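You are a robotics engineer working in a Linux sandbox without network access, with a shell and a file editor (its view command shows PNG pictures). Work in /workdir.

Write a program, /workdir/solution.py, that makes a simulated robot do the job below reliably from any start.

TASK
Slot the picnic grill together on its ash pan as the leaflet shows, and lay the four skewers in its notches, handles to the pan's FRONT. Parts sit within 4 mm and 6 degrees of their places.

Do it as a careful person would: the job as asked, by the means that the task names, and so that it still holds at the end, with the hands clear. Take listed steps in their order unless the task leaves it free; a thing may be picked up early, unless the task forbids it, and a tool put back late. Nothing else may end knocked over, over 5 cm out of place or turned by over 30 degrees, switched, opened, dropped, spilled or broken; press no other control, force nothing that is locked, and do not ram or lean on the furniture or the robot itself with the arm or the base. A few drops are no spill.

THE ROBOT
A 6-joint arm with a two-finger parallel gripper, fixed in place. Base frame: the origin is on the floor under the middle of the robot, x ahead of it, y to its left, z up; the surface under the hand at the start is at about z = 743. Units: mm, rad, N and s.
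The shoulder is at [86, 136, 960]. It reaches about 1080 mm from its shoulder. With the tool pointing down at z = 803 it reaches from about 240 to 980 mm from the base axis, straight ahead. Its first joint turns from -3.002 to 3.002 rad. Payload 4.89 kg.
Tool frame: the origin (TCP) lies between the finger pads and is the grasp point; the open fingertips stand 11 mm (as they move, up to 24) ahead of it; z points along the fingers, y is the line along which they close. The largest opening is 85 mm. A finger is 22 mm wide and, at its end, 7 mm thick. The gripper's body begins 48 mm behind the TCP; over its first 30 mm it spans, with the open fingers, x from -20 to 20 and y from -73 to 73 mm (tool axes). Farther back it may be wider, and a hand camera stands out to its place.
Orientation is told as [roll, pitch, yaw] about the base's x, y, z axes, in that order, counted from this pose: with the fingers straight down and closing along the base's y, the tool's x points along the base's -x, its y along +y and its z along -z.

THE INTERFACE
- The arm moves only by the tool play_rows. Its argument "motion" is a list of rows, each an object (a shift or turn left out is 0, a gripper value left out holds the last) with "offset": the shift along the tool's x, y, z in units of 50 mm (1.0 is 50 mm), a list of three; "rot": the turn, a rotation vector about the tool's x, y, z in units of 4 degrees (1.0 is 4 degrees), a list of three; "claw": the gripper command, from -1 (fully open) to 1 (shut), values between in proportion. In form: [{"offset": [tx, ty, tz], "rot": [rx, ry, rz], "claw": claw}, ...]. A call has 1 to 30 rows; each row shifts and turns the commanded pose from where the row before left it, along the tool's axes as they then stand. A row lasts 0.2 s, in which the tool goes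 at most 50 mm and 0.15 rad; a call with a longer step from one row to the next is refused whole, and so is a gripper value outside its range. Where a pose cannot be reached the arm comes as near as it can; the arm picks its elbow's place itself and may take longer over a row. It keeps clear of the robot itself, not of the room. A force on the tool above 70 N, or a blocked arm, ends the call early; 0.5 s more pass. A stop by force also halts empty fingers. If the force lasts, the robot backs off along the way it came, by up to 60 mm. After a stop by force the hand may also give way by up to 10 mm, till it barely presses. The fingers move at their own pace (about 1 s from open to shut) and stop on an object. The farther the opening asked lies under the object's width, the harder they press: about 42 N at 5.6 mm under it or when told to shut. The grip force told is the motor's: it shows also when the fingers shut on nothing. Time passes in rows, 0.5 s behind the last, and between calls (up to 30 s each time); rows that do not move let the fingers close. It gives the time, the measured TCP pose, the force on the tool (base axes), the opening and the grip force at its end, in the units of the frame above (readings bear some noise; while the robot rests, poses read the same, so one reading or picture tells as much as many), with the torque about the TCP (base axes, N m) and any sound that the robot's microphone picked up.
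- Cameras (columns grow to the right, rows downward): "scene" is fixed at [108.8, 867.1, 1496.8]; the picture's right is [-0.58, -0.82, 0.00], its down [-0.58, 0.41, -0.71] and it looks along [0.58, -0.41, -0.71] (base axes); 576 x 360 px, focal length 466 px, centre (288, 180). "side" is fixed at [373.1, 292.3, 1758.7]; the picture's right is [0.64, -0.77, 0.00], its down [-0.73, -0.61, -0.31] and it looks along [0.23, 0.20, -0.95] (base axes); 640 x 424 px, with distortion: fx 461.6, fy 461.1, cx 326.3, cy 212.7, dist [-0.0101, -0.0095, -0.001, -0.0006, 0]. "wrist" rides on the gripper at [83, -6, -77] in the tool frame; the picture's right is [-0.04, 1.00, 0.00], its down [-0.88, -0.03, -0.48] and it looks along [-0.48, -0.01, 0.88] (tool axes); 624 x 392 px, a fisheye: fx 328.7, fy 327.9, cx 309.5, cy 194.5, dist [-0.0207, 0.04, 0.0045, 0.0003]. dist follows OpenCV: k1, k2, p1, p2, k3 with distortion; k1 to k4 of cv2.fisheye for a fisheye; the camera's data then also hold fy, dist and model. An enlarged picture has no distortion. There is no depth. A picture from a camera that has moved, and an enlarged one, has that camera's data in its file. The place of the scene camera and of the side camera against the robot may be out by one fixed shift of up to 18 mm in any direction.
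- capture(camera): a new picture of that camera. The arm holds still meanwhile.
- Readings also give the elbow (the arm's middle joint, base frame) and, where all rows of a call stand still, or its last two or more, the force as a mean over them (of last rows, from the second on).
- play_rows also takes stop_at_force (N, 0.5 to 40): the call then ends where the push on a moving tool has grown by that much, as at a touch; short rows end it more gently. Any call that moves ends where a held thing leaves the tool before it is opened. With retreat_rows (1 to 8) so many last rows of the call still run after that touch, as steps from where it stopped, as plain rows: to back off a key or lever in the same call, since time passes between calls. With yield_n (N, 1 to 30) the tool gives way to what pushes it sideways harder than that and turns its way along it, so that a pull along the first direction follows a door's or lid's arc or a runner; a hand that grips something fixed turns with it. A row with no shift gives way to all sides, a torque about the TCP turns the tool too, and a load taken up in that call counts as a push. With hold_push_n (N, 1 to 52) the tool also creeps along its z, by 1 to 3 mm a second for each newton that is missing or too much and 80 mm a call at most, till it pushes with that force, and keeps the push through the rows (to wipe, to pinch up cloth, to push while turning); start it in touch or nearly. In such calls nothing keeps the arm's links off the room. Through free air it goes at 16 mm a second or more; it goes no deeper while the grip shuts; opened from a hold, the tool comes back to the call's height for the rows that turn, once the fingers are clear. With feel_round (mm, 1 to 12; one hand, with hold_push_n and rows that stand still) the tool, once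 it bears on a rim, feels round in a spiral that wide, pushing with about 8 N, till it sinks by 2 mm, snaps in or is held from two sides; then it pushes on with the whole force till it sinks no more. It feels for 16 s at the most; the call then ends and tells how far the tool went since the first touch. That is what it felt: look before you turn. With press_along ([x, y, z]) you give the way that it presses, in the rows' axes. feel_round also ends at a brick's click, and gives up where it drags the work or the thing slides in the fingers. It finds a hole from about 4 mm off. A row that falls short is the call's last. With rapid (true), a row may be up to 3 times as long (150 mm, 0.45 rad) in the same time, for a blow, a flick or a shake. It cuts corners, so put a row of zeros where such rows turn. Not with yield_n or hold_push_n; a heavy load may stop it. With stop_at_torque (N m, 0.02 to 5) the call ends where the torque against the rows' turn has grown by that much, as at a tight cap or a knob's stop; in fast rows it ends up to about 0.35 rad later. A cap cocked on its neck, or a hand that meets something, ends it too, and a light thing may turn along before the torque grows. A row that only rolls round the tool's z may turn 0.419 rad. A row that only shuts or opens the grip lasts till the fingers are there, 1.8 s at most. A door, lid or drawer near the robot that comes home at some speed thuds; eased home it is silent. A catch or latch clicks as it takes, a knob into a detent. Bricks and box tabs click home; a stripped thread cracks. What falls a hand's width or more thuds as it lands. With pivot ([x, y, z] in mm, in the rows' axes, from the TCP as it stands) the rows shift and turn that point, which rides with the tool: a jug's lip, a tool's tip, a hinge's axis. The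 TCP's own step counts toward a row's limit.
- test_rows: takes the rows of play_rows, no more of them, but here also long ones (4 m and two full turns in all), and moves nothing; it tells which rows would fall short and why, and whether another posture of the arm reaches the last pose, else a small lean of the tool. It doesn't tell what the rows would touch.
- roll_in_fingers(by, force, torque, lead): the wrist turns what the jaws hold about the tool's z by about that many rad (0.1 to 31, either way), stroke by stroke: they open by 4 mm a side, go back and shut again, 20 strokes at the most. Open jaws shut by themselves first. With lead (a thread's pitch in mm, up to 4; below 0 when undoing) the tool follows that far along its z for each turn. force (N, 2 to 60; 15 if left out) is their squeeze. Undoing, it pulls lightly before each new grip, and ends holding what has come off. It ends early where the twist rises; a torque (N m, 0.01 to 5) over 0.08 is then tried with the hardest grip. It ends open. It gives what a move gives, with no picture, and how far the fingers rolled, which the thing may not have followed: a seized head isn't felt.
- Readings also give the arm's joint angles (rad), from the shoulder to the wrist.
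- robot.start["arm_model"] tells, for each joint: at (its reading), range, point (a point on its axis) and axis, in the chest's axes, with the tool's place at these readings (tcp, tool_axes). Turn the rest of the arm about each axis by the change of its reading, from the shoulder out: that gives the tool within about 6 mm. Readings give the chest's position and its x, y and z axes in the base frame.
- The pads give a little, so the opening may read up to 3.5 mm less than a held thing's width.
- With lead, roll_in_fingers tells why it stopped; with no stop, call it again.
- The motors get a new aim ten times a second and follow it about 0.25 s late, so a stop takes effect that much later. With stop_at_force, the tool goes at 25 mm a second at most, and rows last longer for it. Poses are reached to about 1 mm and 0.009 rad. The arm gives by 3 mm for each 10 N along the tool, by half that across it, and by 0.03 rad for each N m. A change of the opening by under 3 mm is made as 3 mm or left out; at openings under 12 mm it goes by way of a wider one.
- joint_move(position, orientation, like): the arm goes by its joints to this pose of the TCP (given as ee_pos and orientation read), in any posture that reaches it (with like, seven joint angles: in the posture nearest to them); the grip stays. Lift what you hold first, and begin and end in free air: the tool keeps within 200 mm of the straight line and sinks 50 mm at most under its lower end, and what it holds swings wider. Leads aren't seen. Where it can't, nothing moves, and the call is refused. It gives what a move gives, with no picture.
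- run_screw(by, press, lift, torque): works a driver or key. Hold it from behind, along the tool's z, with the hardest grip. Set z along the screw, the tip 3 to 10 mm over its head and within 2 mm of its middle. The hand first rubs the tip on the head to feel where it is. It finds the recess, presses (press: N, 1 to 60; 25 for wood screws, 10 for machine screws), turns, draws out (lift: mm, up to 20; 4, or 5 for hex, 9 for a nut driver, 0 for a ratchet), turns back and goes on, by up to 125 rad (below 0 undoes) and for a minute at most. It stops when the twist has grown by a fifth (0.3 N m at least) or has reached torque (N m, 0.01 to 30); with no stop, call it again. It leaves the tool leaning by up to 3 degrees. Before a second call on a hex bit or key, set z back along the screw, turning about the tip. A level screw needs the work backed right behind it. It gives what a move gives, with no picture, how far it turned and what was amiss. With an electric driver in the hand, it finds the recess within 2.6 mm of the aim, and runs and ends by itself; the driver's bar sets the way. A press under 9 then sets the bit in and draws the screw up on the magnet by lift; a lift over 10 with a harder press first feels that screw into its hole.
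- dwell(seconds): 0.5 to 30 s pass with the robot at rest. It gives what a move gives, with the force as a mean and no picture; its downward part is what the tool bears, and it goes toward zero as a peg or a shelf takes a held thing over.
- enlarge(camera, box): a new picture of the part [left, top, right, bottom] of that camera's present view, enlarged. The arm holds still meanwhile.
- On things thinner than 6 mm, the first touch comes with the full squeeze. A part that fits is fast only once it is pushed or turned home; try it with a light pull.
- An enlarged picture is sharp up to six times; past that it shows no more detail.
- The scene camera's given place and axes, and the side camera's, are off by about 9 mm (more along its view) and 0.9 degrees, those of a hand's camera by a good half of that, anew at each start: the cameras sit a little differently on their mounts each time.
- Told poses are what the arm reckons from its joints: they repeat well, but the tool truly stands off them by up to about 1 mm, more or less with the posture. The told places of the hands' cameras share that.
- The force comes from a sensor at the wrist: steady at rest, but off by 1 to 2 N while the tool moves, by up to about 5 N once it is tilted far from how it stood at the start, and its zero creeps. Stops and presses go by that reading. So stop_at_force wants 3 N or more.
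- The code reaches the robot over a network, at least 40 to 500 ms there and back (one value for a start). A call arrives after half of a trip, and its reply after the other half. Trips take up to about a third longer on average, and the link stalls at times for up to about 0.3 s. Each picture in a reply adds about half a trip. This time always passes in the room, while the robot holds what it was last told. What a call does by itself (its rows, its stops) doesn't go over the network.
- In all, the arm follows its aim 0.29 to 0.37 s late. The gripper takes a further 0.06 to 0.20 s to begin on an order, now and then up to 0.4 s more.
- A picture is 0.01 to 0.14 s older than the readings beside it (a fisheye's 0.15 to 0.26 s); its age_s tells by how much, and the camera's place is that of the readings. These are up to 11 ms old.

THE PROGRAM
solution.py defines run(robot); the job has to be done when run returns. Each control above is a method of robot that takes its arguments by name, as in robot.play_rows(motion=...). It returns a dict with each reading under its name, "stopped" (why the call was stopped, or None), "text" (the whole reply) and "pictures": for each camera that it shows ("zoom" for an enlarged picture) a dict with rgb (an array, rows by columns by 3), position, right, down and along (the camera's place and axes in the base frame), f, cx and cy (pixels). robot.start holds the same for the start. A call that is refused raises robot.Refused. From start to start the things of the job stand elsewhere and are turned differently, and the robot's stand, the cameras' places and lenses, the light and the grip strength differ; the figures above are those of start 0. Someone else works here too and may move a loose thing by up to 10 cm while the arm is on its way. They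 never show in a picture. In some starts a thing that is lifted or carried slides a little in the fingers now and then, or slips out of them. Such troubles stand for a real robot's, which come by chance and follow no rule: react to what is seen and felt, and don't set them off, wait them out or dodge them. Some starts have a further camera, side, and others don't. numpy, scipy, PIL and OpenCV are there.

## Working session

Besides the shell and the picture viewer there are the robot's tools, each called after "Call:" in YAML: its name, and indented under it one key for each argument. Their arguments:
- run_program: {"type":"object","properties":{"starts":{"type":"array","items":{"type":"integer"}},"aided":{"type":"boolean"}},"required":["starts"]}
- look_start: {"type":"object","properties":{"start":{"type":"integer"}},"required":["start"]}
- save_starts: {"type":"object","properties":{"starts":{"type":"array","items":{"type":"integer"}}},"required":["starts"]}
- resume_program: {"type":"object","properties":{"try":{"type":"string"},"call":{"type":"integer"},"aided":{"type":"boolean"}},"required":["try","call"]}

Start 0 reads:
t: 0.0
ee_pos: [592.2, 35.1, 1045.5]
orientation: [0.0, 0.002, 0.0]
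wrist_force: [0.0, 0.0, 0.0]
moment: [0.0, 0.0, 0.0]
width: 85.2
gripper_force: 0.0
joint angles: [-0.188, 0.086, 0.0, 1.731, 1.817, 1.571, -0.187]
elbow: [97.1, 0.1, 1383.1]
chest position: [-0.1, -0.0, 960.2]
chest axes: [[1.0, 0.0002, 0.0], [-0.0002, 1.0, 0.0], [0.0, 0.0, 1.0]]
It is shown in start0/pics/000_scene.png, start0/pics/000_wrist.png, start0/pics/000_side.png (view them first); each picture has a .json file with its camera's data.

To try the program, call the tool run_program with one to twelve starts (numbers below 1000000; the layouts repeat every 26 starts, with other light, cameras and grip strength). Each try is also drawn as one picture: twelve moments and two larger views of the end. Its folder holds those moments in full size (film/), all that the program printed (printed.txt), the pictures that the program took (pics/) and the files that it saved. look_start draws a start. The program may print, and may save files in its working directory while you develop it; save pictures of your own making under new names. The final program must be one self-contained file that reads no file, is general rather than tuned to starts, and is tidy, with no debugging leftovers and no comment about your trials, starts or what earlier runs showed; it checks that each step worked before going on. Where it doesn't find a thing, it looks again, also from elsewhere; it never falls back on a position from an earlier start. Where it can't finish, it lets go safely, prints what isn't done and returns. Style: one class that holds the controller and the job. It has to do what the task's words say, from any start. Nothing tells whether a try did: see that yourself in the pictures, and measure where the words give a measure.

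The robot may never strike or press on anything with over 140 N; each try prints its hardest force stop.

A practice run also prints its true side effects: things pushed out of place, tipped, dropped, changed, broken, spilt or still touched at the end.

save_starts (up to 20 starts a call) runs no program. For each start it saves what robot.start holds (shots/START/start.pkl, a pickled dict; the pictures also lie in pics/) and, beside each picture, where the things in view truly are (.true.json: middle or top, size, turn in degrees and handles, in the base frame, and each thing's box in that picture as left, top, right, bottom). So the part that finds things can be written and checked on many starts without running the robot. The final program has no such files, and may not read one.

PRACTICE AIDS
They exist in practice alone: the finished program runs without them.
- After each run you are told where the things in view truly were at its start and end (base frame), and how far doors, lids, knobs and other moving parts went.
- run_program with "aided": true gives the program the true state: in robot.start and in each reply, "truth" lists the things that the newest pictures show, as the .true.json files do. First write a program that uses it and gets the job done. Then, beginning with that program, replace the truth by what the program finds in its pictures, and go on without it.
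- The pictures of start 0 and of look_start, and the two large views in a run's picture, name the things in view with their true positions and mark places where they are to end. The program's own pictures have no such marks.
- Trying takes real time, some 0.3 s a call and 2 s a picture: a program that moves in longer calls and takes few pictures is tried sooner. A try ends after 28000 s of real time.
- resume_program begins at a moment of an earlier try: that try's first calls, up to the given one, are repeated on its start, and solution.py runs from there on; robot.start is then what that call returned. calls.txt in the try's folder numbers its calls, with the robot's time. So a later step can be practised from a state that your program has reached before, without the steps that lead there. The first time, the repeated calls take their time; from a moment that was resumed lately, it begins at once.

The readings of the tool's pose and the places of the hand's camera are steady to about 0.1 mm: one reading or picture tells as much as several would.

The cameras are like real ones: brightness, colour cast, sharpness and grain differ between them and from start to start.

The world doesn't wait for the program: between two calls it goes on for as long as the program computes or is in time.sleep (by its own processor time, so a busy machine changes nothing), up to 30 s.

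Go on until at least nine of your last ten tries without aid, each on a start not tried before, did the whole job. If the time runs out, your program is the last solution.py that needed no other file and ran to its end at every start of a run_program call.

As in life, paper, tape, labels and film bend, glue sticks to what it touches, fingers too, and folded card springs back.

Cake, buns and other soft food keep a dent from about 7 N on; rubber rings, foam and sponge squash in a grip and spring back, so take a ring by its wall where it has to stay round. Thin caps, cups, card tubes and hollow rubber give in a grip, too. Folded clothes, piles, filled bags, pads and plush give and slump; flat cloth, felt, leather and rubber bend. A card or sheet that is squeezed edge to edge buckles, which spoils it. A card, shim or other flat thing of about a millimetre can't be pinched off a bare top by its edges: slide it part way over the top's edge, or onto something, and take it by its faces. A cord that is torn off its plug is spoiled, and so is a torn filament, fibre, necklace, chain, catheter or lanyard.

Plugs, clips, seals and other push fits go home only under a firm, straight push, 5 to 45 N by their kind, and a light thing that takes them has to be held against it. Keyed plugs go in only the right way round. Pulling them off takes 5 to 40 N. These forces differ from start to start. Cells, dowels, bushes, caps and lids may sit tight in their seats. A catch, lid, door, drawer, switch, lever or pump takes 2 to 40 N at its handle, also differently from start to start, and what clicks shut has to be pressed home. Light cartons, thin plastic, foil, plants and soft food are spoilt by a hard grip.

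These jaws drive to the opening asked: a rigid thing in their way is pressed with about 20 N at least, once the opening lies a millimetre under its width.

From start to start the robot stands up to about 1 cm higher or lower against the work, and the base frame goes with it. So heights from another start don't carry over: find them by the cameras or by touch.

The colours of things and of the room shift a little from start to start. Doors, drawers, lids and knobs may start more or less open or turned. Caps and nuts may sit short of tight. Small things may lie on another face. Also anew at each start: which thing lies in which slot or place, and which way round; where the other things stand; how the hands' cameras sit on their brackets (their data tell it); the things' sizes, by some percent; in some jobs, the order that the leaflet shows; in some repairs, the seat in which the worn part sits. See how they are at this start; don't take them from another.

```bash
cd /workdir && ls -laR . | head -50 && cat start0/pics/*.json; nproc; free -g; python3 -c "import cv2,scipy,numpy;print(cv2.__version__,scipy.__version__,numpy.__version__)"
```

```text
.:
total 16
drwxr-xr-x  4 agent agent 4096 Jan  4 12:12 .
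drwxr-xr-x 22 root  root  4096 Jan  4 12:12 ..
drwxr-xr-x  2 agent agent 4096 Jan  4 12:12 pics
drwxr-xr-x  3 agent agent 4096 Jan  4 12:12 start0

./pics:
total 8
drwxr-xr-x 2 agent agent 4096 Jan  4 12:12 .
drwxr-xr-x 4 agent agent 4096 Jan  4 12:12 ..

./start0:
total 12
drwxr-xr-x 3 agent agent 4096 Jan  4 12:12 .
drwxr-xr-x 4 agent agent 4096 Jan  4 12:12 ..
drwxr-xr-x 2 agent agent 4096 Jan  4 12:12 pics

./start0/pics:
total 1236
drwxr-xr-x 2 agent agent   4096 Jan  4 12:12 .
drwxr-xr-x 3 agent agent   4096 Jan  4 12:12 ..
-rw-r--r-- 1 agent agent    196 Jan  1  1970 000_scene.json
-rw-r--r-- 1 agent agent 389634 Jan  1  1970 000_scene.png
-rw-r--r-- 1 agent agent    274 Jan  1  1970 000_side.json
-rw-r--r-- 1 agent agent 492324 Jan  1  1970 000_side.png
-rw-r--r-- 1 agent agent    270 Jan  1  1970 000_wrist.json
-rw-r--r-- 1 agent agent 354449 Jan  1  1970 000_wrist.png
{"position": [108.8, 867.1, 1496.8], "right": [-0.5768, -0.8169, 0.0], "down": [-0.5772, 0.4076, -0.7076], "along": [0.578, -0.4081, -0.7067], "f": 465.9, "cx": 288.0, "cy": 180.0, "age_s": 0.052}{"position": [373.1, 292.3, 1758.7], "right": [0.644, -0.765, 0.0], "down": [-0.7281, -0.6129, -0.3068], "along": [0.2347, 0.1976, -0.9518], "f": 461.6, "cx": 326.3, "cy": 212.7, "fy": 461.1, "dist": [-0.0101, -0.0095, -0.001, -0.0006, 0], "model": "radial", "age_s": 0.054}{"position": [509.7, 28.3, 1122.4], "right": [0.0373, 0.9993, 0.0028], "down": [0.8796, -0.0342, 0.4744], "along": [0.4741, -0.0152, -0.8804], "f": 328.7, "cx": 309.5, "cy": 194.5, "fy": 327.9, "dist": [-0.0207, 0.04, 0.0045, 0.0003], "model": "fisheye", "age_s": 0.236}2
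               total        used        free      shared  buff/cache   available
Mem:               3           0           3           0           0           3
Swap:              0           0           0
4.12.0 1.16.1 2.3.5
```

View /workdir/start0/pics/000_scene.png

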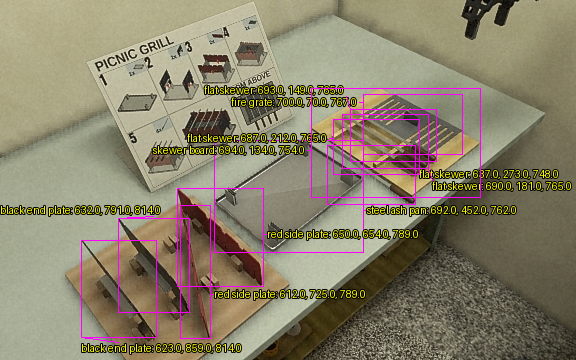

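View /workdir/start0/pics/000_wrist.png

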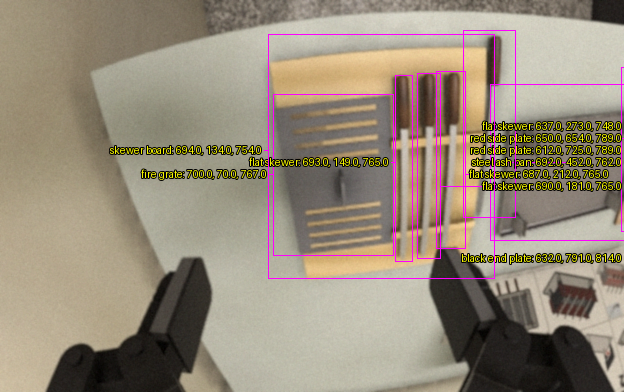

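View /workdir/start0/pics/000_side.png

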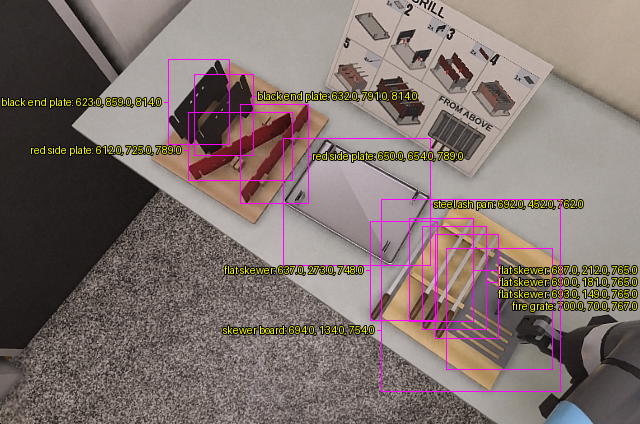

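Call:
save_starts:
  starts: [0,1,2,3,4,5,6,7,8,9,10,11,12,13,14,15,16,17,18,19]

```text
shots/0: start.pkl, pics/000_scene.true.json, pics/000_wrist.true.json, pics/000_side.true.json
shots/1: start.pkl, pics/000_scene.true.json, pics/000_wrist.true.json
shots/2: start.pkl, pics/000_scene.true.json, pics/000_wrist.true.json, pics/000_side.true.json
shots/3: start.pkl, pics/000_scene.true.json, pics/000_wrist.true.json, pics/000_side.true.json
shots/4: start.pkl, pics/000_scene.true.json, pics/000_wrist.true.json, pics/000_side.true.json
shots/5: start.pkl, pics/000_scene.true.json, pics/000_wrist.true.json, pics/000_side.true.json
shots/6: start.pkl, pics/000_scene.true.json, pics/000_wrist.true.json, pics/000_side.true.json
shots/7: start.pkl, pics/000_scene.true.json, pics/000_wrist.true.json, pics/000_side.true.json
shots/8: start.pkl, pics/000_scene.true.json, pics/000_wrist.true.json, pics/000_side.true.json
shots/9: start.pkl, pics/000_scene.true.json, pics/000_wrist.true.json, pics/000_side.true.json
shots/10: start.pkl, pics/000_scene.true.json, pics/000_wrist.true.json, pics/000_side.true.json
shots/11: start.pkl, pics/000_scene.true.json, pics/000_wrist.true.json, pics/000_side.true.json
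shots/12: start.pkl, pics/000_scene.true.json, pics/000_wrist.true.json, pics/000_side.true.json
shots/13: start.pkl, pics/000_scene.true.json, pics/000_wrist.true.json, pics/000_side.true.json
shots/14: start.pkl, pics/000_scene.true.json, pics/000_wrist.true.json, pics/000_side.true.json
shots/15: start.pkl, pics/000_scene.true.json, pics/000_wrist.true.json, pics/000_side.true.json
shots/16: start.pkl, pics/000_scene.true.json, pics/000_wrist.true.json, pics/000_side.true.json
shots/17: start.pkl, pics/000_scene.true.json, pics/000_wrist.true.json, pics/000_side.true.json
shots/18: start.pkl, pics/000_scene.true.json, pics/000_wrist.true.json, pics/000_side.true.json
shots/19: start.pkl, pics/000_scene.true.json, pics/000_wrist.true.json, pics/000_side.true.json
```

```bash
cd /workdir && ls -R shots/0; cat shots/0/pics/000_scene.true.json; python3 -c "
import pickle
d=pickle.load(open('shots/0/start.pkl','rb'))
for k,v in d.items():
    if k=='pictures':
        for c,p in v.items(): print(c,{a:(b if a!='rgb' else b.shape) for a,b in p.items()})
    else: print(k,v)
"
```

```text
shots/0:
pics
start.pkl

shots/0/pics:
000_scene.json
000_scene.png
000_scene.true.json
000_side.json
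000_side.png
000_side.true.json
000_wrist.json
000_wrist.png
000_wrist.true.json
{"time_s": 0.0, "things": [{"name": "steel ash pan", "centre": [692.0, 452.0, 762.0], "size": [283.0, 189.0, 38.0], "yaw": -81.0, "tilt": 0, "foot_top_z": [743.0, 780.0], "box": [214, 140, 363, 252]}, {"name": "black end plate", "centre": [623.0, 859.0, 814.0], "size": [178.0, 16.0, 126.0], "yaw": -173.0, "tilt": 5, "foot_top_z": [751.0, 878.0], "box": [81, 240, 156, 337]}, {"name": "red side plate", "centre": [612.0, 725.0, 789.0], "size": [256.0, 2.0, 73.0], "yaw": 162.0, "tilt": 0, "foot_top_z": [752.0, 825.0], "box": [180, 205, 210, 338]}, {"name": "black end plate", "centre": [632.0, 791.0, 814.0], "size": [178.0, 16.0, 126.0], "yaw": -173.0, "tilt": 5, "foot_top_z": [751.0, 878.0], "box": [118, 218, 189, 312]}, {"name": "red side plate", "centre": [650.0, 654.0, 789.0], "size": [256.0, 2.0, 73.0], "yaw": -173.0, "tilt": 0, "foot_top_z": [752.0, 825.0], "box": [177, 188, 263, 286]}, {"name": "fire grate", "centre": [700.0, 70.0, 767.0], "size": [214.0, 137.0, 31.0], "yaw": 5.0, "tilt": 1, "foot_top_z": [750.0, 784.0], "box": [363, 94, 462, 154]}, {"name": "flat skewer", "centre": [637.0, 273.0, 748.0], "size": [15.0, 264.0, 15.0], "yaw": -85.0, "tilt": 2, "foot_top_z": [736.0, 759.0], "box": [327, 145, 415, 204]}, {"name": "flat skewer", "centre": [687.0, 212.0, 765.0], "size": [15.0, 264.0, 15.0], "yaw": -85.0, "tilt": 0, "foot_top_z": [758.0, 773.0], "box": [333, 119, 419, 174]}, {"name": "flat skewer", "centre": [690.0, 181.0, 765.0], "size": [15.0, 264.0, 15.0], "yaw": -85.0, "tilt": 0, "foot_top_z": [758.0, 773.0], "box": [342, 114, 428, 168]}, {"name": "flat skewer", "centre": [693.0, 149.0, 765.0], "size": [15.0, 264.0, 15.0], "yaw": -85.0, "tilt": 0, "foot_top_z": [758.0, 773.0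], "box": [350, 109, 436, 161]}, {"name": "skewer board", "centre": [694.0, 134.0, 754.0], "size": [261.0, 322.0, 22.0], "yaw": -85.0, "tilt": 0, "foot_top_z": [743.0, 764.0], "box": [311, 88, 480, 197]}]}stopped None
text t: 0.0
ee_pos: [592.2, 35.1, 1045.5]
orientation: [0.0, 0.002, 0.0]
wrist_force: [0.0, 0.0, 0.0]
moment: [0.0, 0.0, 0.0]
width: 85.2
gripper_force: 0.0
joint angles: [-0.188, 0.086, 0.0, 1.731, 1.817, 1.571, -0.187]
elbow: [97.1, 0.1, 1383.1]
chest position: [-0.1, -0.0, 960.2]
chest axes: [[1.0, 0.0002, 0.0], [-0.0002, 1.0, 0.0], [0.0, 0.0, 1.0]]
t 0.0
ee_pos [592.2, 35.1, 1045.5]
orientation [0.0, 0.002, 0.0]
wrist_force [0.0, 0.0, 0.0]
moment [0.0, 0.0, 0.0]
width 85.2
gripper_force 0.0
joint angles [-0.188, 0.086, 0.0, 1.731, 1.817, 1.571, -0.187]
elbow [97.1, 0.1, 1383.1]
chest position [-0.1, -0.0, 960.2]
chest axes [[1.0, 0.0002, 0.0], [-0.0002, 1.0, 0.0], [0.0, 0.0, 1.0]]
scene {'position': array([ 108.8,  867.1, 1496.8]), 'right': array([-0.5768, -0.8169,  0.    ]), 'down': array([-0.5772,  0.4076, -0.7076]), 'along': array([ 0.578 , -0.4081, -0.7067]), 'f': 465.9, 'cx': 288.0, 'cy': 180.0, 'age_s': 0.052, 'rgb': (360, 576, 3)}
wrist {'position': array([ 509.7,   28.3, 1122.4]), 'right': array([0.0373, 0.9993, 0.0028]), 'down': array([ 0.8796, -0.0342,  0.4744]), 'along': array([ 0.4741, -0.0152, -0.8804]), 'f': 328.7, 'cx': 309.5, 'cy': 194.5, 'fy': 327.9, 'dist': array([-0.0207,  0.04  ,  0.0045,  0.0003]), 'model': 'fisheye', 'age_s': 0.236, 'rgb': (392, 624, 3)}
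side {'position': array([ 373.1,  292.3, 1758.7]), 'right': array([ 0.644, -0.765,  0.   ]), 'down': array([-0.7281, -0.6129, -0.3068]), 'along': array([ 0.2347,  0.1976, -0.9518]), 'f': 461.6, 'cx': 326.3, 'cy': 212.7, 'fy': 461.1, 'dist': array([-0.0101, -0.0095, -0.001 , -0.0006,  0.    ]), 'model': 'radial', 'age_s': 0.054, 'rgb': (424, 640, 3)}
arm_model {'at': [-0.1878, 0.08587, 0.0, 1.73189, 1.81654, 1.57149, -0.18762], 'range': [[-2.96706, 2.96706], [-1.65806, 1.95477], [0.0, 0.0], [0.03491, 2.86234], [-1.15192, 4.76475], [-2.96706, 2.96706], [-3.05433, 3.05433]], 'point': [[60.0, 0.0, 0.0], [85.8, 135.6, 0.0], [85.8, 135.6, 0.0], [97.1, 0.1, 423.4], [470.5, -70.9, 327.6], [494.2, 53.9, 327.6], [592.3, 35.1, 227.5]], 'axis': [[0.0, 0.0, 1.0], [0.1867, 0.9824, 0.0], [0.0, 0.0, 0.0], [0.1867, 0.9824, 0.0], [-0.1867, -0.9824, 0.0], [-0.9824, 0.1867, 0.0013], [-0.0014, -0.0005, -1.0]], 'slides': [False, False, False, False, False, False, False], 'tcp': [592.1, 35.1, 85.4], 'tool_axes': [[-1.0, 0.0003, 0.0014], [0.0003, 1.0, -0.0005], [-0.0014, -0.0005, -1.0]]}
```

Call:
save_starts:
  starts: [20,21,22,23,24,25]

```text
shots/20: start.pkl, pics/000_scene.true.json, pics/000_wrist.true.json, pics/000_side.true.json
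shots/21: start.pkl, pics/000_scene.true.json, pics/000_wrist.true.json, pics/000_side.true.json
shots/22: start.pkl, pics/000_scene.true.json, pics/000_wrist.true.json, pics/000_side.true.json
shots/23: start.pkl, pics/000_scene.true.json, pics/000_wrist.true.json, pics/000_side.true.json
shots/24: start.pkl, pics/000_scene.true.json, pics/000_wrist.true.json, pics/000_side.true.json
shots/25: start.pkl, pics/000_scene.true.json, pics/000_wrist.true.json, pics/000_side.true.json
```

```bash
cd /workdir && cat > tr.py <<'E'
import json,glob,pickle
def truth(s):
    out={}
    for f in glob.glob(f'shots/{s}/pics/*.true.json'):
        for t in json.load(open(f))['things']:
            out[(t['name'],tuple(t.get('centre',t.get('top',[0]))))]=t
    return sorted(out.values(),key=lambda t:t['name'])
if __name__=='__main__':
  for s in range(26):
    d=pickle.load(open(f'shots/{s}/start.pkl','rb'))
    print('==',s,d['ee_pos'],d['orientation'],d['chest position'],list(d['pictures']), d['pictures']['scene']['position'])
    for t in truth(s):
        print('  ',t['name'][:9],*[ (v) for k,v in t.items() if k not in('name','box')])
E
python3 tr.py | sed 's/\.0//g' | head -170
python3 -c "
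import cv2,numpy as np
for k in range(3):
    ims=[cv2.resize(cv2.imread(f'shots/{s}/pics/000_scene.png'),(576,360)) for s in range(k*9,min(26,k*9+9))]
    while len(ims)<9: ims.append(ims[0]*0)
    cv2.imwrite(f'pics/m{k}.png',np.vstack([np.hstack(ims[i*3:i*3+3]) for i in range(3)]))
"
```

```text
== 0 [592.2, 35.1, 1045.5] [0, 002, 0] [-0.1, -0, 960.2] ['scene', 'wrist', 'side'] [ 108.8  867.1 1496.8]
   black end [623, 859, 814] [178, 16, 126] -173 5 [751, 878]
   black end [632, 791, 814] [178, 16, 126] -173 5 [751, 878]
   fire grat [700, 70, 767] [214, 137, 31] 5 1 [750, 784]
   flat skew [637, 273, 748] [15, 264, 15] -85 2 [736, 759]
   flat skew [687, 212, 765] [15, 264, 15] -85 0 [758, 773]
   flat skew [690, 181, 765] [15, 264, 15] -85 0 [758, 773]
   flat skew [693, 149, 765] [15, 264, 15] -85 0 [758, 773]
   red side  [612, 725, 789] [256, 2, 73] 162 0 [752, 825]
   red side  [650, 654, 789] [256, 2, 73] -173 0 [752, 825]
   skewer bo [694, 134, 754] [261, 322, 22] -85 0 [743, 764]
   steel ash [692, 452, 762] [283, 189, 38] -81 0 [743, 780]
== 1 [251.1, 385.9, 1008.5] [0, 0, 002] [-0, 0, 959.9] ['scene', 'wrist'] [ 400.3  482.  1797.4]
   black end [584, 855, 805] [167, 15, 118] -1 1 [746, 864]
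   black end [583, 791, 805] [167, 15, 118] -1 1 [746, 864]
   fire grat [641, 51, 761] [201, 128, 29] -178 0 [746, 776]
   flat skew [635, 231, 762] [14, 248, 14] -88 0 [755, 769]
   flat skew [645, 199, 762] [14, 248, 14] -88 0 [755, 769]
   flat skew [637, 165, 762] [14, 248, 14] -88 0 [755, 769]
   flat skew [649, 138, 762] [14, 248, 14] -89 0 [755, 769]
   red side  [587, 736, 780] [240, 2, 69] 19 0 [746, 815]
   red side  [581, 666, 780] [240, 2, 69] 179 0 [746, 815]
   steel ash [639, 414, 755] [265, 177, 35] -84 0 [737, 773]
== 2 [335.3, 491.6, 1009.7] [0, 0, -002] [0.1, 0.1, 960] ['scene', 'wrist', 'side'] [ 336.  -160.5 1659.3]
   black end [514, 738, 813] [173, 15, 122] 4 1 [752, 874]
   black end [519, 672, 813] [173, 15, 122] 4 1 [752, 874]
   fire grat [537, -42, 767] [208, 133, 30] 174 0 [752, 783]
   flat skew [557, 141, 767] [14, 256, 14] -96 0 [760, 774]
   flat skew [553, 108, 767] [14, 256, 14] -96 0 [760, 774]
   flat skew [550, 75, 767] [14, 256, 14] -96 0 [760, 774]
   flat skew [546, 42, 767] [14, 256, 14] -96 0 [760, 774]
   plate rac [521, 645, 760] [285, 305, 34] -86 0 [743, 777]
   red side  [523, 609, 788] [248, 2, 71] -176 0 [752, 823]
   red side  [528, 543, 788] [248, 2, 71] -176 0 [752, 823]
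   steel ash [553, 339, 761] [274, 183, 37] -84 0 [743, 780]
== 3 [554.8, 75.4, 976.5] [002, 004, 002] [0.1, -0, 960] ['scene', 'wrist', 'side'] [ 361.6  948.1 1415.9]
   black end [651, 707, 803] [161, 14, 114] -1 1 [746, 860]
   black end [651, 646, 803] [161, 14, 114] -1 1 [746, 860]
   fire grat [685, -64, 761] [194, 124, 28] -177 0 [747, 775]
   flat skew [651, 173, 742] [13, 239, 13] 91 2 [732, 752]
   flat skew [670, 93, 762] [13, 239, 13] -90 0 [755, 769]
   flat skew [695, 62, 762] [13, 239, 13] -85 0 [755, 769]
   flat skew [693, 25, 762] [13, 239, 13] -87 0 [755, 769]
   red side  [650, 587, 779] [231, 2, 66] -1 0 [746, 812]
   red side  [650, 506, 779] [231, 2, 66] 5 0 [746, 812]
   skewer bo [693, 9, 749] [277, 277, 24] -87 0 [737, 761]
   steel ash [673, 334, 755] [256, 171, 34] -87 0 [737, 772]
== 4 [452.2, -68.3, 1037.5] [-002, -002, 004] [-0, -0, 959.9] ['scene', 'wrist', 'side'] [ 184.1  786.1 1491.9]
   black end [704, 728, 805] [181, 16, 128] -5 1 [741, 869]
   black end [698, 659, 805] [181, 16, 128] -5 1 [741, 869]
   fire grat [648, -62, 757] [218, 139, 32] -4 1 [739, 774]
   flat skew [662, 117, 755] [15, 268, 15] -94 0 [747, 762]
   flat skew [660, 85, 755] [15, 268, 15] -94 0 [747, 762]
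   flat skew [682, 66, 755] [15, 268, 15] 86 0 [747, 762]
   flat skew [655, 20, 755] [15, 268, 15] -94 0 [747, 762]
   red side  [692, 593, 778] [260, 2, 75] 175 0 [741, 816]
   red side  [685, 524, 778] [260, 2, 75] 175 0 [741, 816]
   skewer bo [654, 4, 743] [269, 289, 22] -94 0 [731, 754]
   steel ash [659, 314, 751] [287, 192, 38] -101 0 [731, 770]
== 5 [585.2, -207.3, 1014.4] [0, 002, 002] [-0, -0, 960] ['scene', 'wrist', 'side'] [ 398.8  788.2 1606.9]
   black end [717, 685, 801] [172, 15, 122] -15 1 [740, 862]
   black end [701, 622, 801] [172, 15, 122] -15 1 [740, 862]
   fire grat [690, -115, 755] [207, 132, 30] -157 0 [740, 771]
   flat skew [645, 82, 755] [14, 256, 14] -81 0 [748, 762]
   flat skew [631, 42, 755] [14, 256, 14] -76 0 [748, 762]
   flat skew [662, 12, 755] [14, 256, 14] -76 0 [748, 762]
   flat skew [669, -19, 755] [14, 256, 14] -76 0 [748, 762]
   red side  [684, 560, 776] [248, 2, 71] 165 0 [740, 811]
   red side  [668, 497, 776] [248, 2, 71] 165 0 [740, 811]
   skewer bo [672, -32, 743] [261, 294, 23] -77 0 [731, 754]
   steel ash [647, 274, 749] [274, 183, 37] -82 0 [731, 768]
== 6 [427, 392.1, 1007] [002, 0, 0] [-0.1, 0, 960] ['scene', 'wrist', 'side'] [-374.5  891.5 1576.9]
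   black end [503, 816, 813] [165, 15, 116] 12 1 [755, 872]
   black end [516, 754, 813] [165, 15, 116] 12 1 [755, 872]
   fire grat [562, 66, 770] [198, 126, 29] -176 0 [755, 785]
   flat skew [549, 249, 770] [14, 244, 14] -85 0 [763, 777]
   flat skew [552, 208, 770] [14, 244, 14] -86 0 [763, 777]
   flat skew [554, 177, 770] [14, 244, 14] -86 0 [763, 777]
   flat skew [556, 145, 770] [14, 244, 14] -86 0 [763, 777]
   plate rac [522, 729, 763] [271, 291, 32] -78 0 [747, 779]
   red side  [529, 695, 789] [236, 2, 68] 12 0 [755, 823]
   red side  [543, 634, 789] [236, 2, 68] -168 0 [755, 823]
   skewer bo [558, 131, 758] [259, 315, 22] -86 0 [747, 769]
   steel ash [556, 427, 764] [261, 174, 35] -83 0 [747, 782]
== 7 [560.1, -2.2, 1038] [002, 0, 0] [0.2, 0.1, 960] ['scene', 'wrist', 'side'] [  83.9  734.7 1427.2]
   black end [585, 689, 808] [174, 15, 123] 13 1 [746, 870]
   black end [601, 624, 808] [174, 15, 123] 13 1 [746, 870]
   fire grat [686, -99, 762] [210, 134, 31] -175 0 [746, 777]
   flat skew [677, 130, 760] [14, 259, 14] -101 1 [749, 770]
   flat skew [686, 68, 762] [14, 259, 14] -82 0 [754, 769]
   flat skew [691, 32, 762] [14, 259, 14] -82 0 [754, 769]
   flat skew [696, -4, 762] [14, 259, 14] -82 0 [754, 769]
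   red side  [615, 561, 782] [250, 2, 72] 13 0 [747, 818]
   red side  [631, 497, 782] [250, 2, 72] 13 0 [747, 818]
   skewer bo [698, -21, 749] [299, 294, 23] -82 0 [737, 760]
   steel ash [682, 290, 756] [277, 185, 37] -85 0 [737, 774]
== 8 [620.2, 91.7, 1037.2] [0, 0, 0] [0, -0, 959.9] ['scene', 'wrist', 'side'] [ 247.   838.5 1557.2]
   black end [576, 722, 801] [169, 15, 119] -6 1 [741, 861]
   black end [569, 658, 801] [169, 15, 119] -6 1 [741, 861]
   fire grat [624, -79, 757] [203, 130, 30] -179 0 [742, 772]
   flat skew [592, 116, 758] [14, 251, 14] -92 0 [751, 765]
   flat skew [608, 72, 758] [14, 251, 14] -87 0 [751, 765]
   flat skew [610, 38, 758] [14, 251, 14] -87 0 [751, 765]
   flat skew [609, 12, 758] [14, 251, 14] -86 0 [751, 765]
   picnic gr [898, 342, 865] [420, 193, 265] -90 0 [732, 998]
   red side  [562, 596, 776] [243, 2, 70] 174 0 [741, 811]
   red side  [537, 539, 776] [243, 2, 70] 157 0 [741, 811]
   skewer bo [612, -11, 745] [279, 317, 25] -87 0 [732, 757]
   steel ash [567, 319, 750] [269, 179, 36] -80 0 [732, 768]
== 9 [536.5, -160.5, 1039.3] [-002, -002, -002] [-0, 0.2, 959.8] ['scene', 'wrist', 'side'] [ 666.6  745.  1639.6]
   black end [652, 606, 813] [164, 14, 115] 0 1 [755, 871]
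   black end [652, 544, 813] [164, 14, 115] 0 1 [755, 871]
   fire grat [593, -186, 770] [197, 125, 29] 177 0 [755, 784]
   flat skew [608, 8, 770] [13, 242, 13] -93 0 [764, 777]
   flat skew [596, -32, 770] [13, 242, 13] -99 0 [764, 777]
   flat skew [604, -64, 770] [13, 242, 13] -93 0 [764, 777]
   flat skew [603, -94, 770] [13, 242, 13] -89 0 [764, 777]
   red side  [652, 484, 789] [235, 2, 67] -165 0 [755, 822]
   red side  [652, 421, 789] [235, 2, 67] 180 0 [755, 822]
   skewer bo [601, -116, 758] [294, 298, 23] -93 0 [746, 769]
   steel ash [627, 190, 764] [260, 173, 35] -81 0 [746, 781]
== 10 [216.9, 492.1, 1065.5] [0, 0, 0] [-0.1, 0.1, 960.1] ['scene', 'wrist', 'side'] [ 398.4 -260.5 1627. ]
   black end [603, 683, 809] [166, 15, 118] -5 1 [750, 868]
   black end [598, 619, 809] [166, 15, 118] -5 1 [750, 868]
   fire grat [646, -74, 766] [200, 128, 29] -174 0 [751, 781]
   flat skew [628, 100, 767] [14, 247, 14] -84 0 [760, 774]
   flat skew [632, 68, 767] [14, 247, 14] -84 0 [760, 774]
   flat skew [635, 37, 767] [14, 247, 14] -84 0 [760, 774]
   flat skew [638, 6, 767] [14, 247, 14] -84 0 [760, 774]
   red side  [593, 559, 785] [239, 2, 69] 175 0 [751, 819]
   red side  [579, 522, 785] [239, 2, 69] 166 0 [751, 819]
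   steel ash [586, 283, 759] [264, 176, 35] -81 0 [742, 777]
== 11 [282.4, 372.9, 1050.2] [0, -002, 0] [-0.1, -0, 959.9] ['scene', 'wrist', 'side'] [ 306.   719.2 1627.8]
   black end [685, 657, 800] [164, 14, 116] -178 3 [742, 858]
   black end [696, 599, 800] [164, 14, 116] -6 1 [742, 858]
   fire grat [693, -122, 757] [197, 126, 29] 179 0 [743, 772]
   flat skew [674, 57, 758] [14, 243, 14] -90 0 [751, 765]
   flat skew [695, 25, 758] [14, 243, 14] -91 0 [751, 765]
   flat skew [695, -7, 758] [14, 243, 14] -91 0 [751, 765]
   flat skew [694, -40, 758] [14, 243, 14] -91 0 [751, 765]
   red side  [689, 539, 776] [235, 2, 68] 174 0 [743, 810]
   red side  [682, 477, 776] [235, 2, 68] 174 0 [743, 810]
   steel ash [683, 264, 751] [260, 174, 35] -90 0 [734, 769]
== 12 [396.1, 184.3, 1047.2] [0, 0, 0] [0.1, 0.2, 959.8] ['scene', 'wrist', 'side'] [ 173.9  823.3 1520.1]
   black end [628, 730, 817] [177, 16, 125] 178 6 [753, 880]
   black end [609, 673, 817] [177, 16, 125] -162 2 [754, 880]
   fire grat [656, -95, 770] [213, 136, 31] -168 0 [755, 786]
   flat skew [615, 102, 770] [15, 263, 15] -78 0 [763, 778]
   flat skew [623, 66, 770] [15, 263, 15] -78 0 [763, 778]
   flat skew [626, 33, 770] [15, 263, 15] -81 0 [763, 778]
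   flat skew [637, -5, 770] [15, 263, 15] -78 0 [763, 778]
   red side  [639, 583, 791] [255, 2, 73] 160 0 [755, 828]
   red side  [621, 523, 791] [255, 2, 73] 178 0 [755, 828]
   skewer bo [641, -22, 757] [300, 281, 24] -78 0 [745, 769]
   steel ash [621, 311, 764] [282, 188, 38] -83 0 [745, 783]
== 13 [507.5, 238.2, 1002.1] [0, 0, 0] [0.2, 0, 960] ['scene', 'wrist', 'side'] [ 117.5  926.  1423.6]
   black end [532, 751, 800] [171, 15, 121] 13 1 [739, 860]
   black end [547, 687, 800] [171, 15, 121] 13 1 [739, 860]
   fire grat [579, -43, 754] [206, 131, 30] 170 0 [739, 769]
   flat skew [609, 134, 753] [14, 254, 14] -100 0 [746, 760]
   flat skew [611, 102, 753] [14, 254, 14] -99 0 [746, 760]
   flat skew [604, 66, 753] [14, 254, 14] -104 0 [746, 760]
   flat skew [593, 38, 753] [14, 254, 14] -100 0 [746, 760]
   red side  [562, 626, 775] [246, 2, 71] -5 0 [739, 810]
   red side  [576, 562, 775] [246, 2, 71] -167 0 [739, 810]
   skewer bo [590, 23, 741] [267, 286, 22] -100 0 [730, 752]
   steel ash [590, 359, 748] [272, 181, 36] -82 0 [730, 767]
== 14 [558.4, -152.8, 993.9] [0, 0, 0] [-0.1, -0.1, 959.9] ['scene', 'wrist', 'side'] [ 505.5  881.9 1614.7]
   black end [741, 752, 812] [175, 15, 123] -14 1 [750, 874]
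   black end [725, 687, 812] [175, 15, 123] -14 1 [750, 874]
```

View /workdir/pics/m0.png

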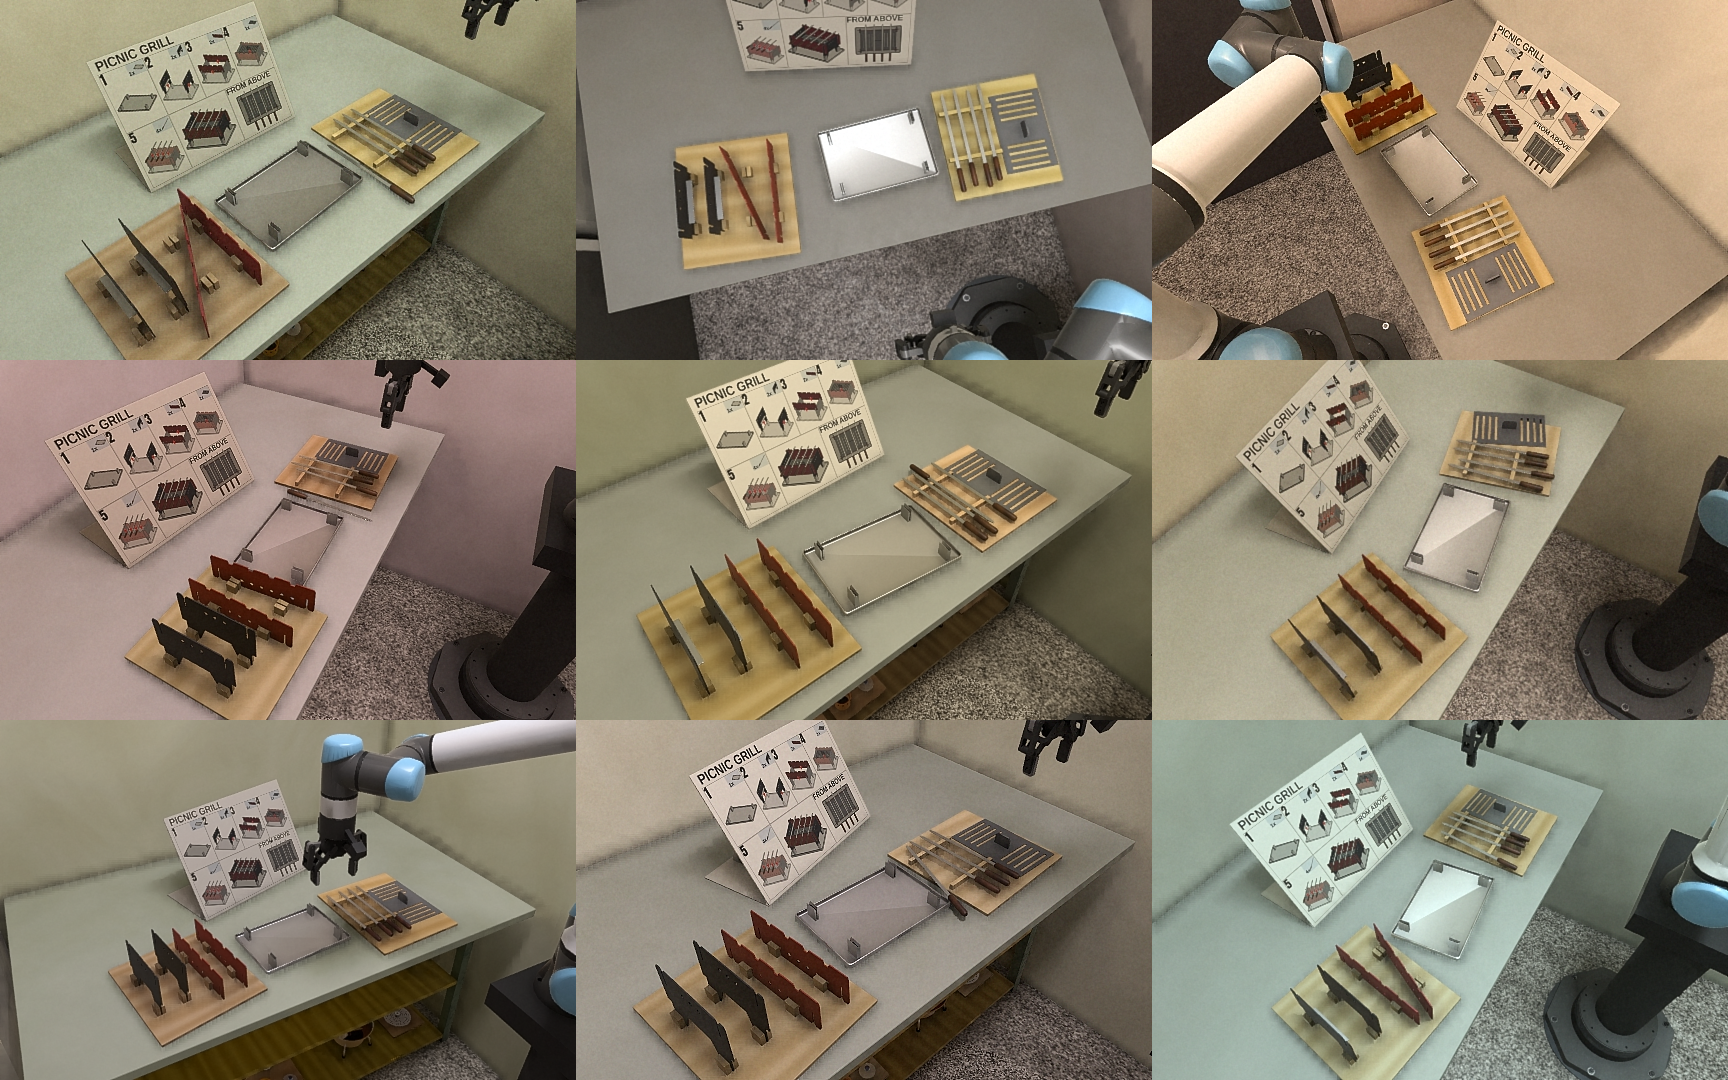

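```bash
cd /workdir && python3 tr.py | sed 's/\.0,/,/g; s/\.0\]/]/g' | tail -n +168
```

```text
== 14 [558.4, -152.8, 993.9] [0, 0, 0] [-0.1, -0.1, 959.9] ['scene', 'wrist', 'side'] [ 505.5  881.9 1614.7]
   black end [741, 752, 812] [175, 15, 123] -14.0 1 [750, 874]
   black end [725, 687, 812] [175, 15, 123] -14.0 1 [750, 874]
   fire grat [696, -40, 765] [210, 134, 31] -180.0 0 [750, 780]
   flat skew [695, 142, 764] [14, 259, 14] -90.0 0 [757, 771]
   flat skew [695, 110, 764] [14, 259, 14] -90.0 0 [757, 771]
   flat skew [708, 80, 764] [14, 259, 14] -88.0 0 [757, 771]
   flat skew [710, 44, 764] [14, 259, 14] -91.0 0 [757, 771]
   red side  [710, 624, 786] [251, 2, 72] 166.0 0 [750, 822]
   red side  [694, 559, 786] [251, 2, 72] 166.0 0 [750, 822]
   skewer bo [696, 28, 752] [270, 302, 22] -90.0 0 [741, 763]
   steel ash [696, 329, 760] [278, 185, 37] -82.0 0 [741, 778]
== 15 [321.6, 319.3, 1070.4] [0, 0, 0] [-0.1, 0, 960.2] ['scene', 'wrist', 'side'] [ 270.8  926.4 1414.5]
   black end [676, 686, 817] [179, 16, 126] -7.0 1 [754, 881]
   black end [667, 618, 817] [179, 16, 126] -7.0 1 [754, 881]
   fire grat [648, -135, 770] [215, 137, 32] 178.0 0 [754, 786]
   flat skew [643, 64, 770] [15, 266, 15] -101.0 0 [763, 778]
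   flat skew [654, 25, 770] [15, 266, 15] -92.0 0 [763, 778]
   flat skew [637, -10, 770] [15, 266, 15] -96.0 0 [763, 778]
   flat skew [652, -46, 770] [15, 266, 15] -92.0 0 [763, 778]
   red side  [659, 553, 791] [257, 2, 74] 173.0 0 [754, 828]
   red side  [650, 485, 791] [257, 2, 74] 173.0 0 [754, 828]
   steel ash [698, 257, 764] [284, 190, 38] -96.0 0 [745, 783]
== 16 [477, -196.9, 985] [0, 0, 0] [-0, -0, 960] ['scene', 'wrist', 'side'] [ 263.6  838.  1461.4]
   black end [671, 638, 811] [175, 15, 124] 2.0 1 [749, 873]
   black end [672, 575, 811] [175, 15, 124] -178.0 2 [749, 873]
   fire grat [629, -176, 764] [210, 134, 31] -176.0 0 [749, 780]
   flat skew [615, 21, 764] [14, 260, 14] -86.0 0 [756, 771]
   flat skew [607, -6, 764] [14, 260, 14] -85.0 0 [756, 771]
   flat skew [635, -41, 764] [14, 260, 14] -83.0 0 [756, 771]
   flat skew [623, -86, 764] [14, 260, 14] -86.0 0 [756, 771]
   red side  [688, 508, 786] [251, 2, 72] 160.0 0 [750, 822]
   red side  [677, 440, 786] [251, 2, 72] -178.0 0 [750, 822]
   skewer bo [624, -103, 751] [295, 314, 22] -86.0 0 [740, 763]
   steel ash [669, 235, 759] [278, 185, 37] -85.0 0 [740, 777]
== 17 [560.4, -13, 1053.3] [0, 0, -0.001] [0, -0.2, 960] ['scene', 'wrist', 'side'] [  93.9  890.4 1421.6]
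   black end [537, 760, 810] [183, 16, 129] 5.0 1 [745, 875]
   black end [544, 690, 810] [183, 16, 129] 5.0 1 [745, 875]
   fire grat [664, -52, 762] [220, 141, 32] -167.0 0 [746, 778]
   flat skew [623, 132, 761] [15, 272, 15] -77.0 0 [754, 769]
   flat skew [631, 99, 761] [15, 272, 15] -77.0 0 [754, 769]
   flat skew [667, 81, 761] [15, 272, 15] 105.0 0 [754, 769]
   flat skew [641, 45, 761] [15, 272, 15] -74.0 0 [754, 769]
   red side  [568, 602, 784] [263, 2, 75] -180.0 0 [746, 821]
   red side  [557, 554, 784] [263, 2, 75] -175.0 0 [746, 821]
   skewer bo [649, 18, 748] [280, 297, 24] -77.0 0 [736, 760]
   steel ash [579, 332, 756] [291, 194, 39] -79.0 0 [736, 775]
== 18 [396.5, 493.3, 1063.3] [0, 0, 0.002] [-0.1, -0, 960.1] ['scene', 'wrist', 'side'] [  75.5 -202.8 1435.4]
   black end [559, 780, 811] [174, 15, 123] 7.0 1 [750, 873]
   black end [566, 714, 811] [174, 15, 123] 7.0 1 [750, 873]
   fire grat [568, -7, 764] [210, 134, 31] 179.0 0 [749, 780]
   flat skew [577, 196, 763] [14, 258, 14] -104.0 1 [754, 771]
   flat skew [572, 148, 763] [14, 258, 14] -91.0 0 [756, 771]
   flat skew [577, 112, 763] [14, 258, 14] -91.0 0 [756, 771]
   flat skew [570, 80, 763] [14, 258, 14] -91.0 0 [756, 771]
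   plate rac [570, 686, 758] [287, 308, 34] -83.0 0 [741, 774]
   red side  [574, 650, 786] [250, 2, 72] -173.0 0 [750, 822]
   red side  [582, 584, 786] [250, 2, 72] -173.0 0 [750, 822]
   steel ash [536, 358, 759] [277, 185, 37] -82.0 0 [741, 778]
== 19 [558.5, -156.7, 1029] [0, 0, 0.002] [0.1, -0, 960] ['scene', 'wrist', 'side'] [ 137.7  676.6 1539.6]
   black end [545, 599, 817] [169, 15, 119] 0.0 2 [757, 877]
   black end [545, 535, 817] [169, 15, 119] 0.0 1 [757, 877]
   fire grat [555, -183, 773] [203, 129, 30] -177.0 0 [758, 788]
   flat skew [622, 25, 776] [14, 250, 14] 101.0 7 [753, 798]
   flat skew [546, -21, 774] [14, 250, 14] -87.0 0 [767, 781]
   flat skew [537, -52, 774] [14, 250, 14] -86.0 0 [767, 781]
   flat skew [550, -93, 774] [14, 250, 14] -87.0 0 [767, 781]
   red side  [546, 473, 792] [242, 2, 69] -179.0 0 [758, 827]
   red side  [546, 408, 792] [242, 2, 69] -165.0 0 [758, 827]
   skewer bo [551, -110, 761] [296, 324, 24] -87.0 0 [749, 773]
   steel ash [551, 200, 767] [268, 179, 36] -92.0 0 [749, 785]
== 20 [506.9, 301, 1034.8] [0, 0, 0.002] [-0.1, 0.1, 960] ['scene', 'wrist', 'side'] [ 318.1  919.2 1542.2]
   black end [555, 768, 801] [172, 15, 121] 8.0 2 [740, 862]
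   black end [564, 707, 801] [172, 15, 121] -172.0 3 [740, 862]
   fire grat [629, -8, 755] [207, 132, 30] -174.0 0 [740, 770]
   flat skew [607, 191, 754] [14, 255, 14] -84.0 0 [747, 761]
   flat skew [611, 155, 754] [14, 255, 14] -84.0 0 [747, 761]
   flat skew [615, 119, 754] [14, 255, 14] -84.0 0 [747, 761]
   flat skew [619, 83, 754] [14, 255, 14] -84.0 0 [747, 761]
   red side  [566, 659, 776] [247, 2, 71] -167.0 0 [741, 811]
   red side  [577, 597, 776] [247, 2, 71] -167.0 0 [741, 811]
   skewer bo [620, 66, 742] [298, 308, 21] -84.0 0 [731, 753]
   steel ash [622, 383, 750] [273, 182, 36] -80.0 0 [731, 768]
== 21 [469.6, 374.2, 1053] [0, 0, 0] [0, -0, 960] ['scene', 'wrist', 'side'] [  48.4 -131.5 1400.6]
   black end [791, 573, 804] [171, 15, 121] -1.0 1 [743, 864]
   black end [801, 508, 803] [171, 15, 121] -178.0 2 [743, 864]
   fire grat [712, -210, 758] [206, 131, 30] 178.0 0 [743, 773]
   flat skew [725, 0, 757] [14, 254, 14] -91.0 0 [750, 764]
   flat skew [717, -31, 757] [14, 254, 14] -87.0 0 [750, 764]
   flat skew [703, -80, 757] [14, 254, 14] -93.0 0 [750, 764]
   flat skew [723, -109, 757] [14, 254, 14] -91.0 0 [750, 764]
   red side  [799, 447, 779] [245, 2, 70] 15.0 0 [743, 814]
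   red side  [772, 395, 779] [245, 2, 70] 179.0 0 [743, 814]
   steel ash [746, 179, 752] [272, 181, 36] -93.0 0 [734, 771]
== 22 [616.6, 101.1, 1019.1] [0, 0, 0] [-0, -0.2, 960] ['scene', 'wrist', 'side'] [ 405.6  831.8 1606.7]
   black end [637, 709, 817] [175, 15, 123] -6.0 1 [755, 878]
   black end [630, 643, 817] [175, 15, 123] -6.0 1 [755, 878]
   fire grat [563, -46, 771] [210, 134, 31] -4.0 1 [754, 789]
   flat skew [576, 129, 770] [14, 259, 14] -94.0 0 [763, 778]
   flat skew [574, 97, 770] [14, 259, 14] -94.0 0 [763, 778]
   flat skew [571, 65, 770] [14, 259, 14] -94.0 0 [763, 778]
   flat skew [569, 34, 770] [14, 259, 14] -94.0 0 [763, 778]
   picnic gr [923, 276, 878] [420, 193, 265] -91.0 0 [746, 1011]
   red side  [624, 579, 791] [251, 2, 72] -6.0 0 [755, 827]
   red side  [617, 513, 791] [251, 2, 72] 174.0 0 [755, 827]
   skewer bo [568, 19, 758] [262, 307, 24] -94.0 0 [746, 769]
   steel ash [591, 312, 764] [277, 185, 37] -91.0 0 [746, 783]
== 23 [522.2, -203.8, 1055.8] [-0.002, -0.002, 0.002] [0.1, -0.1, 959.9] ['scene', 'wrist', 'side'] [ 223.9  863.7 1929.3]
   black end [576, 631, 807] [164, 15, 116] -11.0 1 [748, 865]
   black end [564, 569, 807] [164, 15, 116] -11.0 1 [748, 865]
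   fire grat [572, -147, 763] [198, 126, 29] -175.0 0 [749, 778]
   flat skew [543, 45, 760] [14, 244, 14] -77.0 5 [742, 779]
   flat skew [558, 4, 763] [14, 244, 14] -85.0 0 [756, 770]
   flat skew [561, -30, 763] [14, 244, 14] -85.0 0 [756, 770]
   flat skew [564, -63, 763] [14, 244, 14] -86.0 0 [756, 770]
   red side  [553, 510, 783] [236, 2, 68] 169.0 0 [749, 817]
   red side  [541, 448, 783] [236, 2, 68] 169.0 0 [749, 817]
   skewer bo [566, -78, 751] [274, 301, 22] -85.0 0 [740, 762]
   steel ash [550, 216, 758] [261, 174, 35] -90.0 0 [740, 775]
== 24 [127.9, 529.2, 982.4] [0, 0, 0] [0, -0.1, 960] ['scene', 'wrist', 'side'] [ 237.9 -160.8 1565.5]
   black end [561, 877, 817] [174, 15, 123] 9.0 1 [756, 879]
   black end [571, 811, 817] [174, 15, 123] 9.0 1 [756, 879]
   fire grat [667, 75, 771] [209, 134, 31] -170.0 0 [755, 786]
   flat skew [636, 257, 769] [14, 258, 14] -80.0 0 [762, 777]
   flat skew [641, 224, 769] [14, 258, 14] -80.0 0 [762, 777]
   flat skew [647, 191, 769] [14, 258, 14] -78.0 0 [762, 777]
   flat skew [653, 158, 769] [14, 258, 14] -80.0 0 [762, 777]
   red side  [580, 748, 792] [250, 2, 72] 9.0 0 [756, 828]
   red side  [590, 682, 792] [250, 2, 72] -171.0 0 [756, 828]
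   steel ash [615, 451, 765] [277, 184, 37] -79.0 0 [747, 784]
== 25 [544.5, 328, 1022.4] [0, 0, 0] [-0.1, 0, 960] ['scene', 'wrist', 'side'] [  68.5  641.5 1445.3]
   black end [537, 745, 804] [176, 16, 125] 5.0 1 [741, 866]
   black end [543, 678, 804] [176, 16, 125] 5.0 1 [741, 866]
   fire grat [557, -45, 758] [212, 135, 31] 1.0 1 [740, 775]
   flat skew [554, 132, 756] [15, 262, 15] -89.0 0 [749, 763]
   flat skew [554, 100, 756] [15, 262, 15] -89.0 0 [749, 763]
   flat skew [555, 68, 756] [15, 262, 15] -89.0 0 [749, 763]
   flat skew [555, 35, 756] [15, 262, 15] -89.0 0 [749, 763]
   picnic gr [893, 356, 865] [420, 193, 265] -108.0 0 [732, 998]
   plate rac [546, 650, 749] [291, 311, 34] -85.0 0 [732, 766]
   red side  [549, 614, 778] [253, 2, 73] -175.0 0 [742, 814]
   red side  [555, 547, 778] [253, 2, 73] -175.0 0 [742, 814]
   skewer bo [555, 20, 744] [264, 290, 23] -89.0 0 [732, 755]
   steel ash [542, 329, 751] [280, 187, 37] -88.0 0 [732, 770]
```

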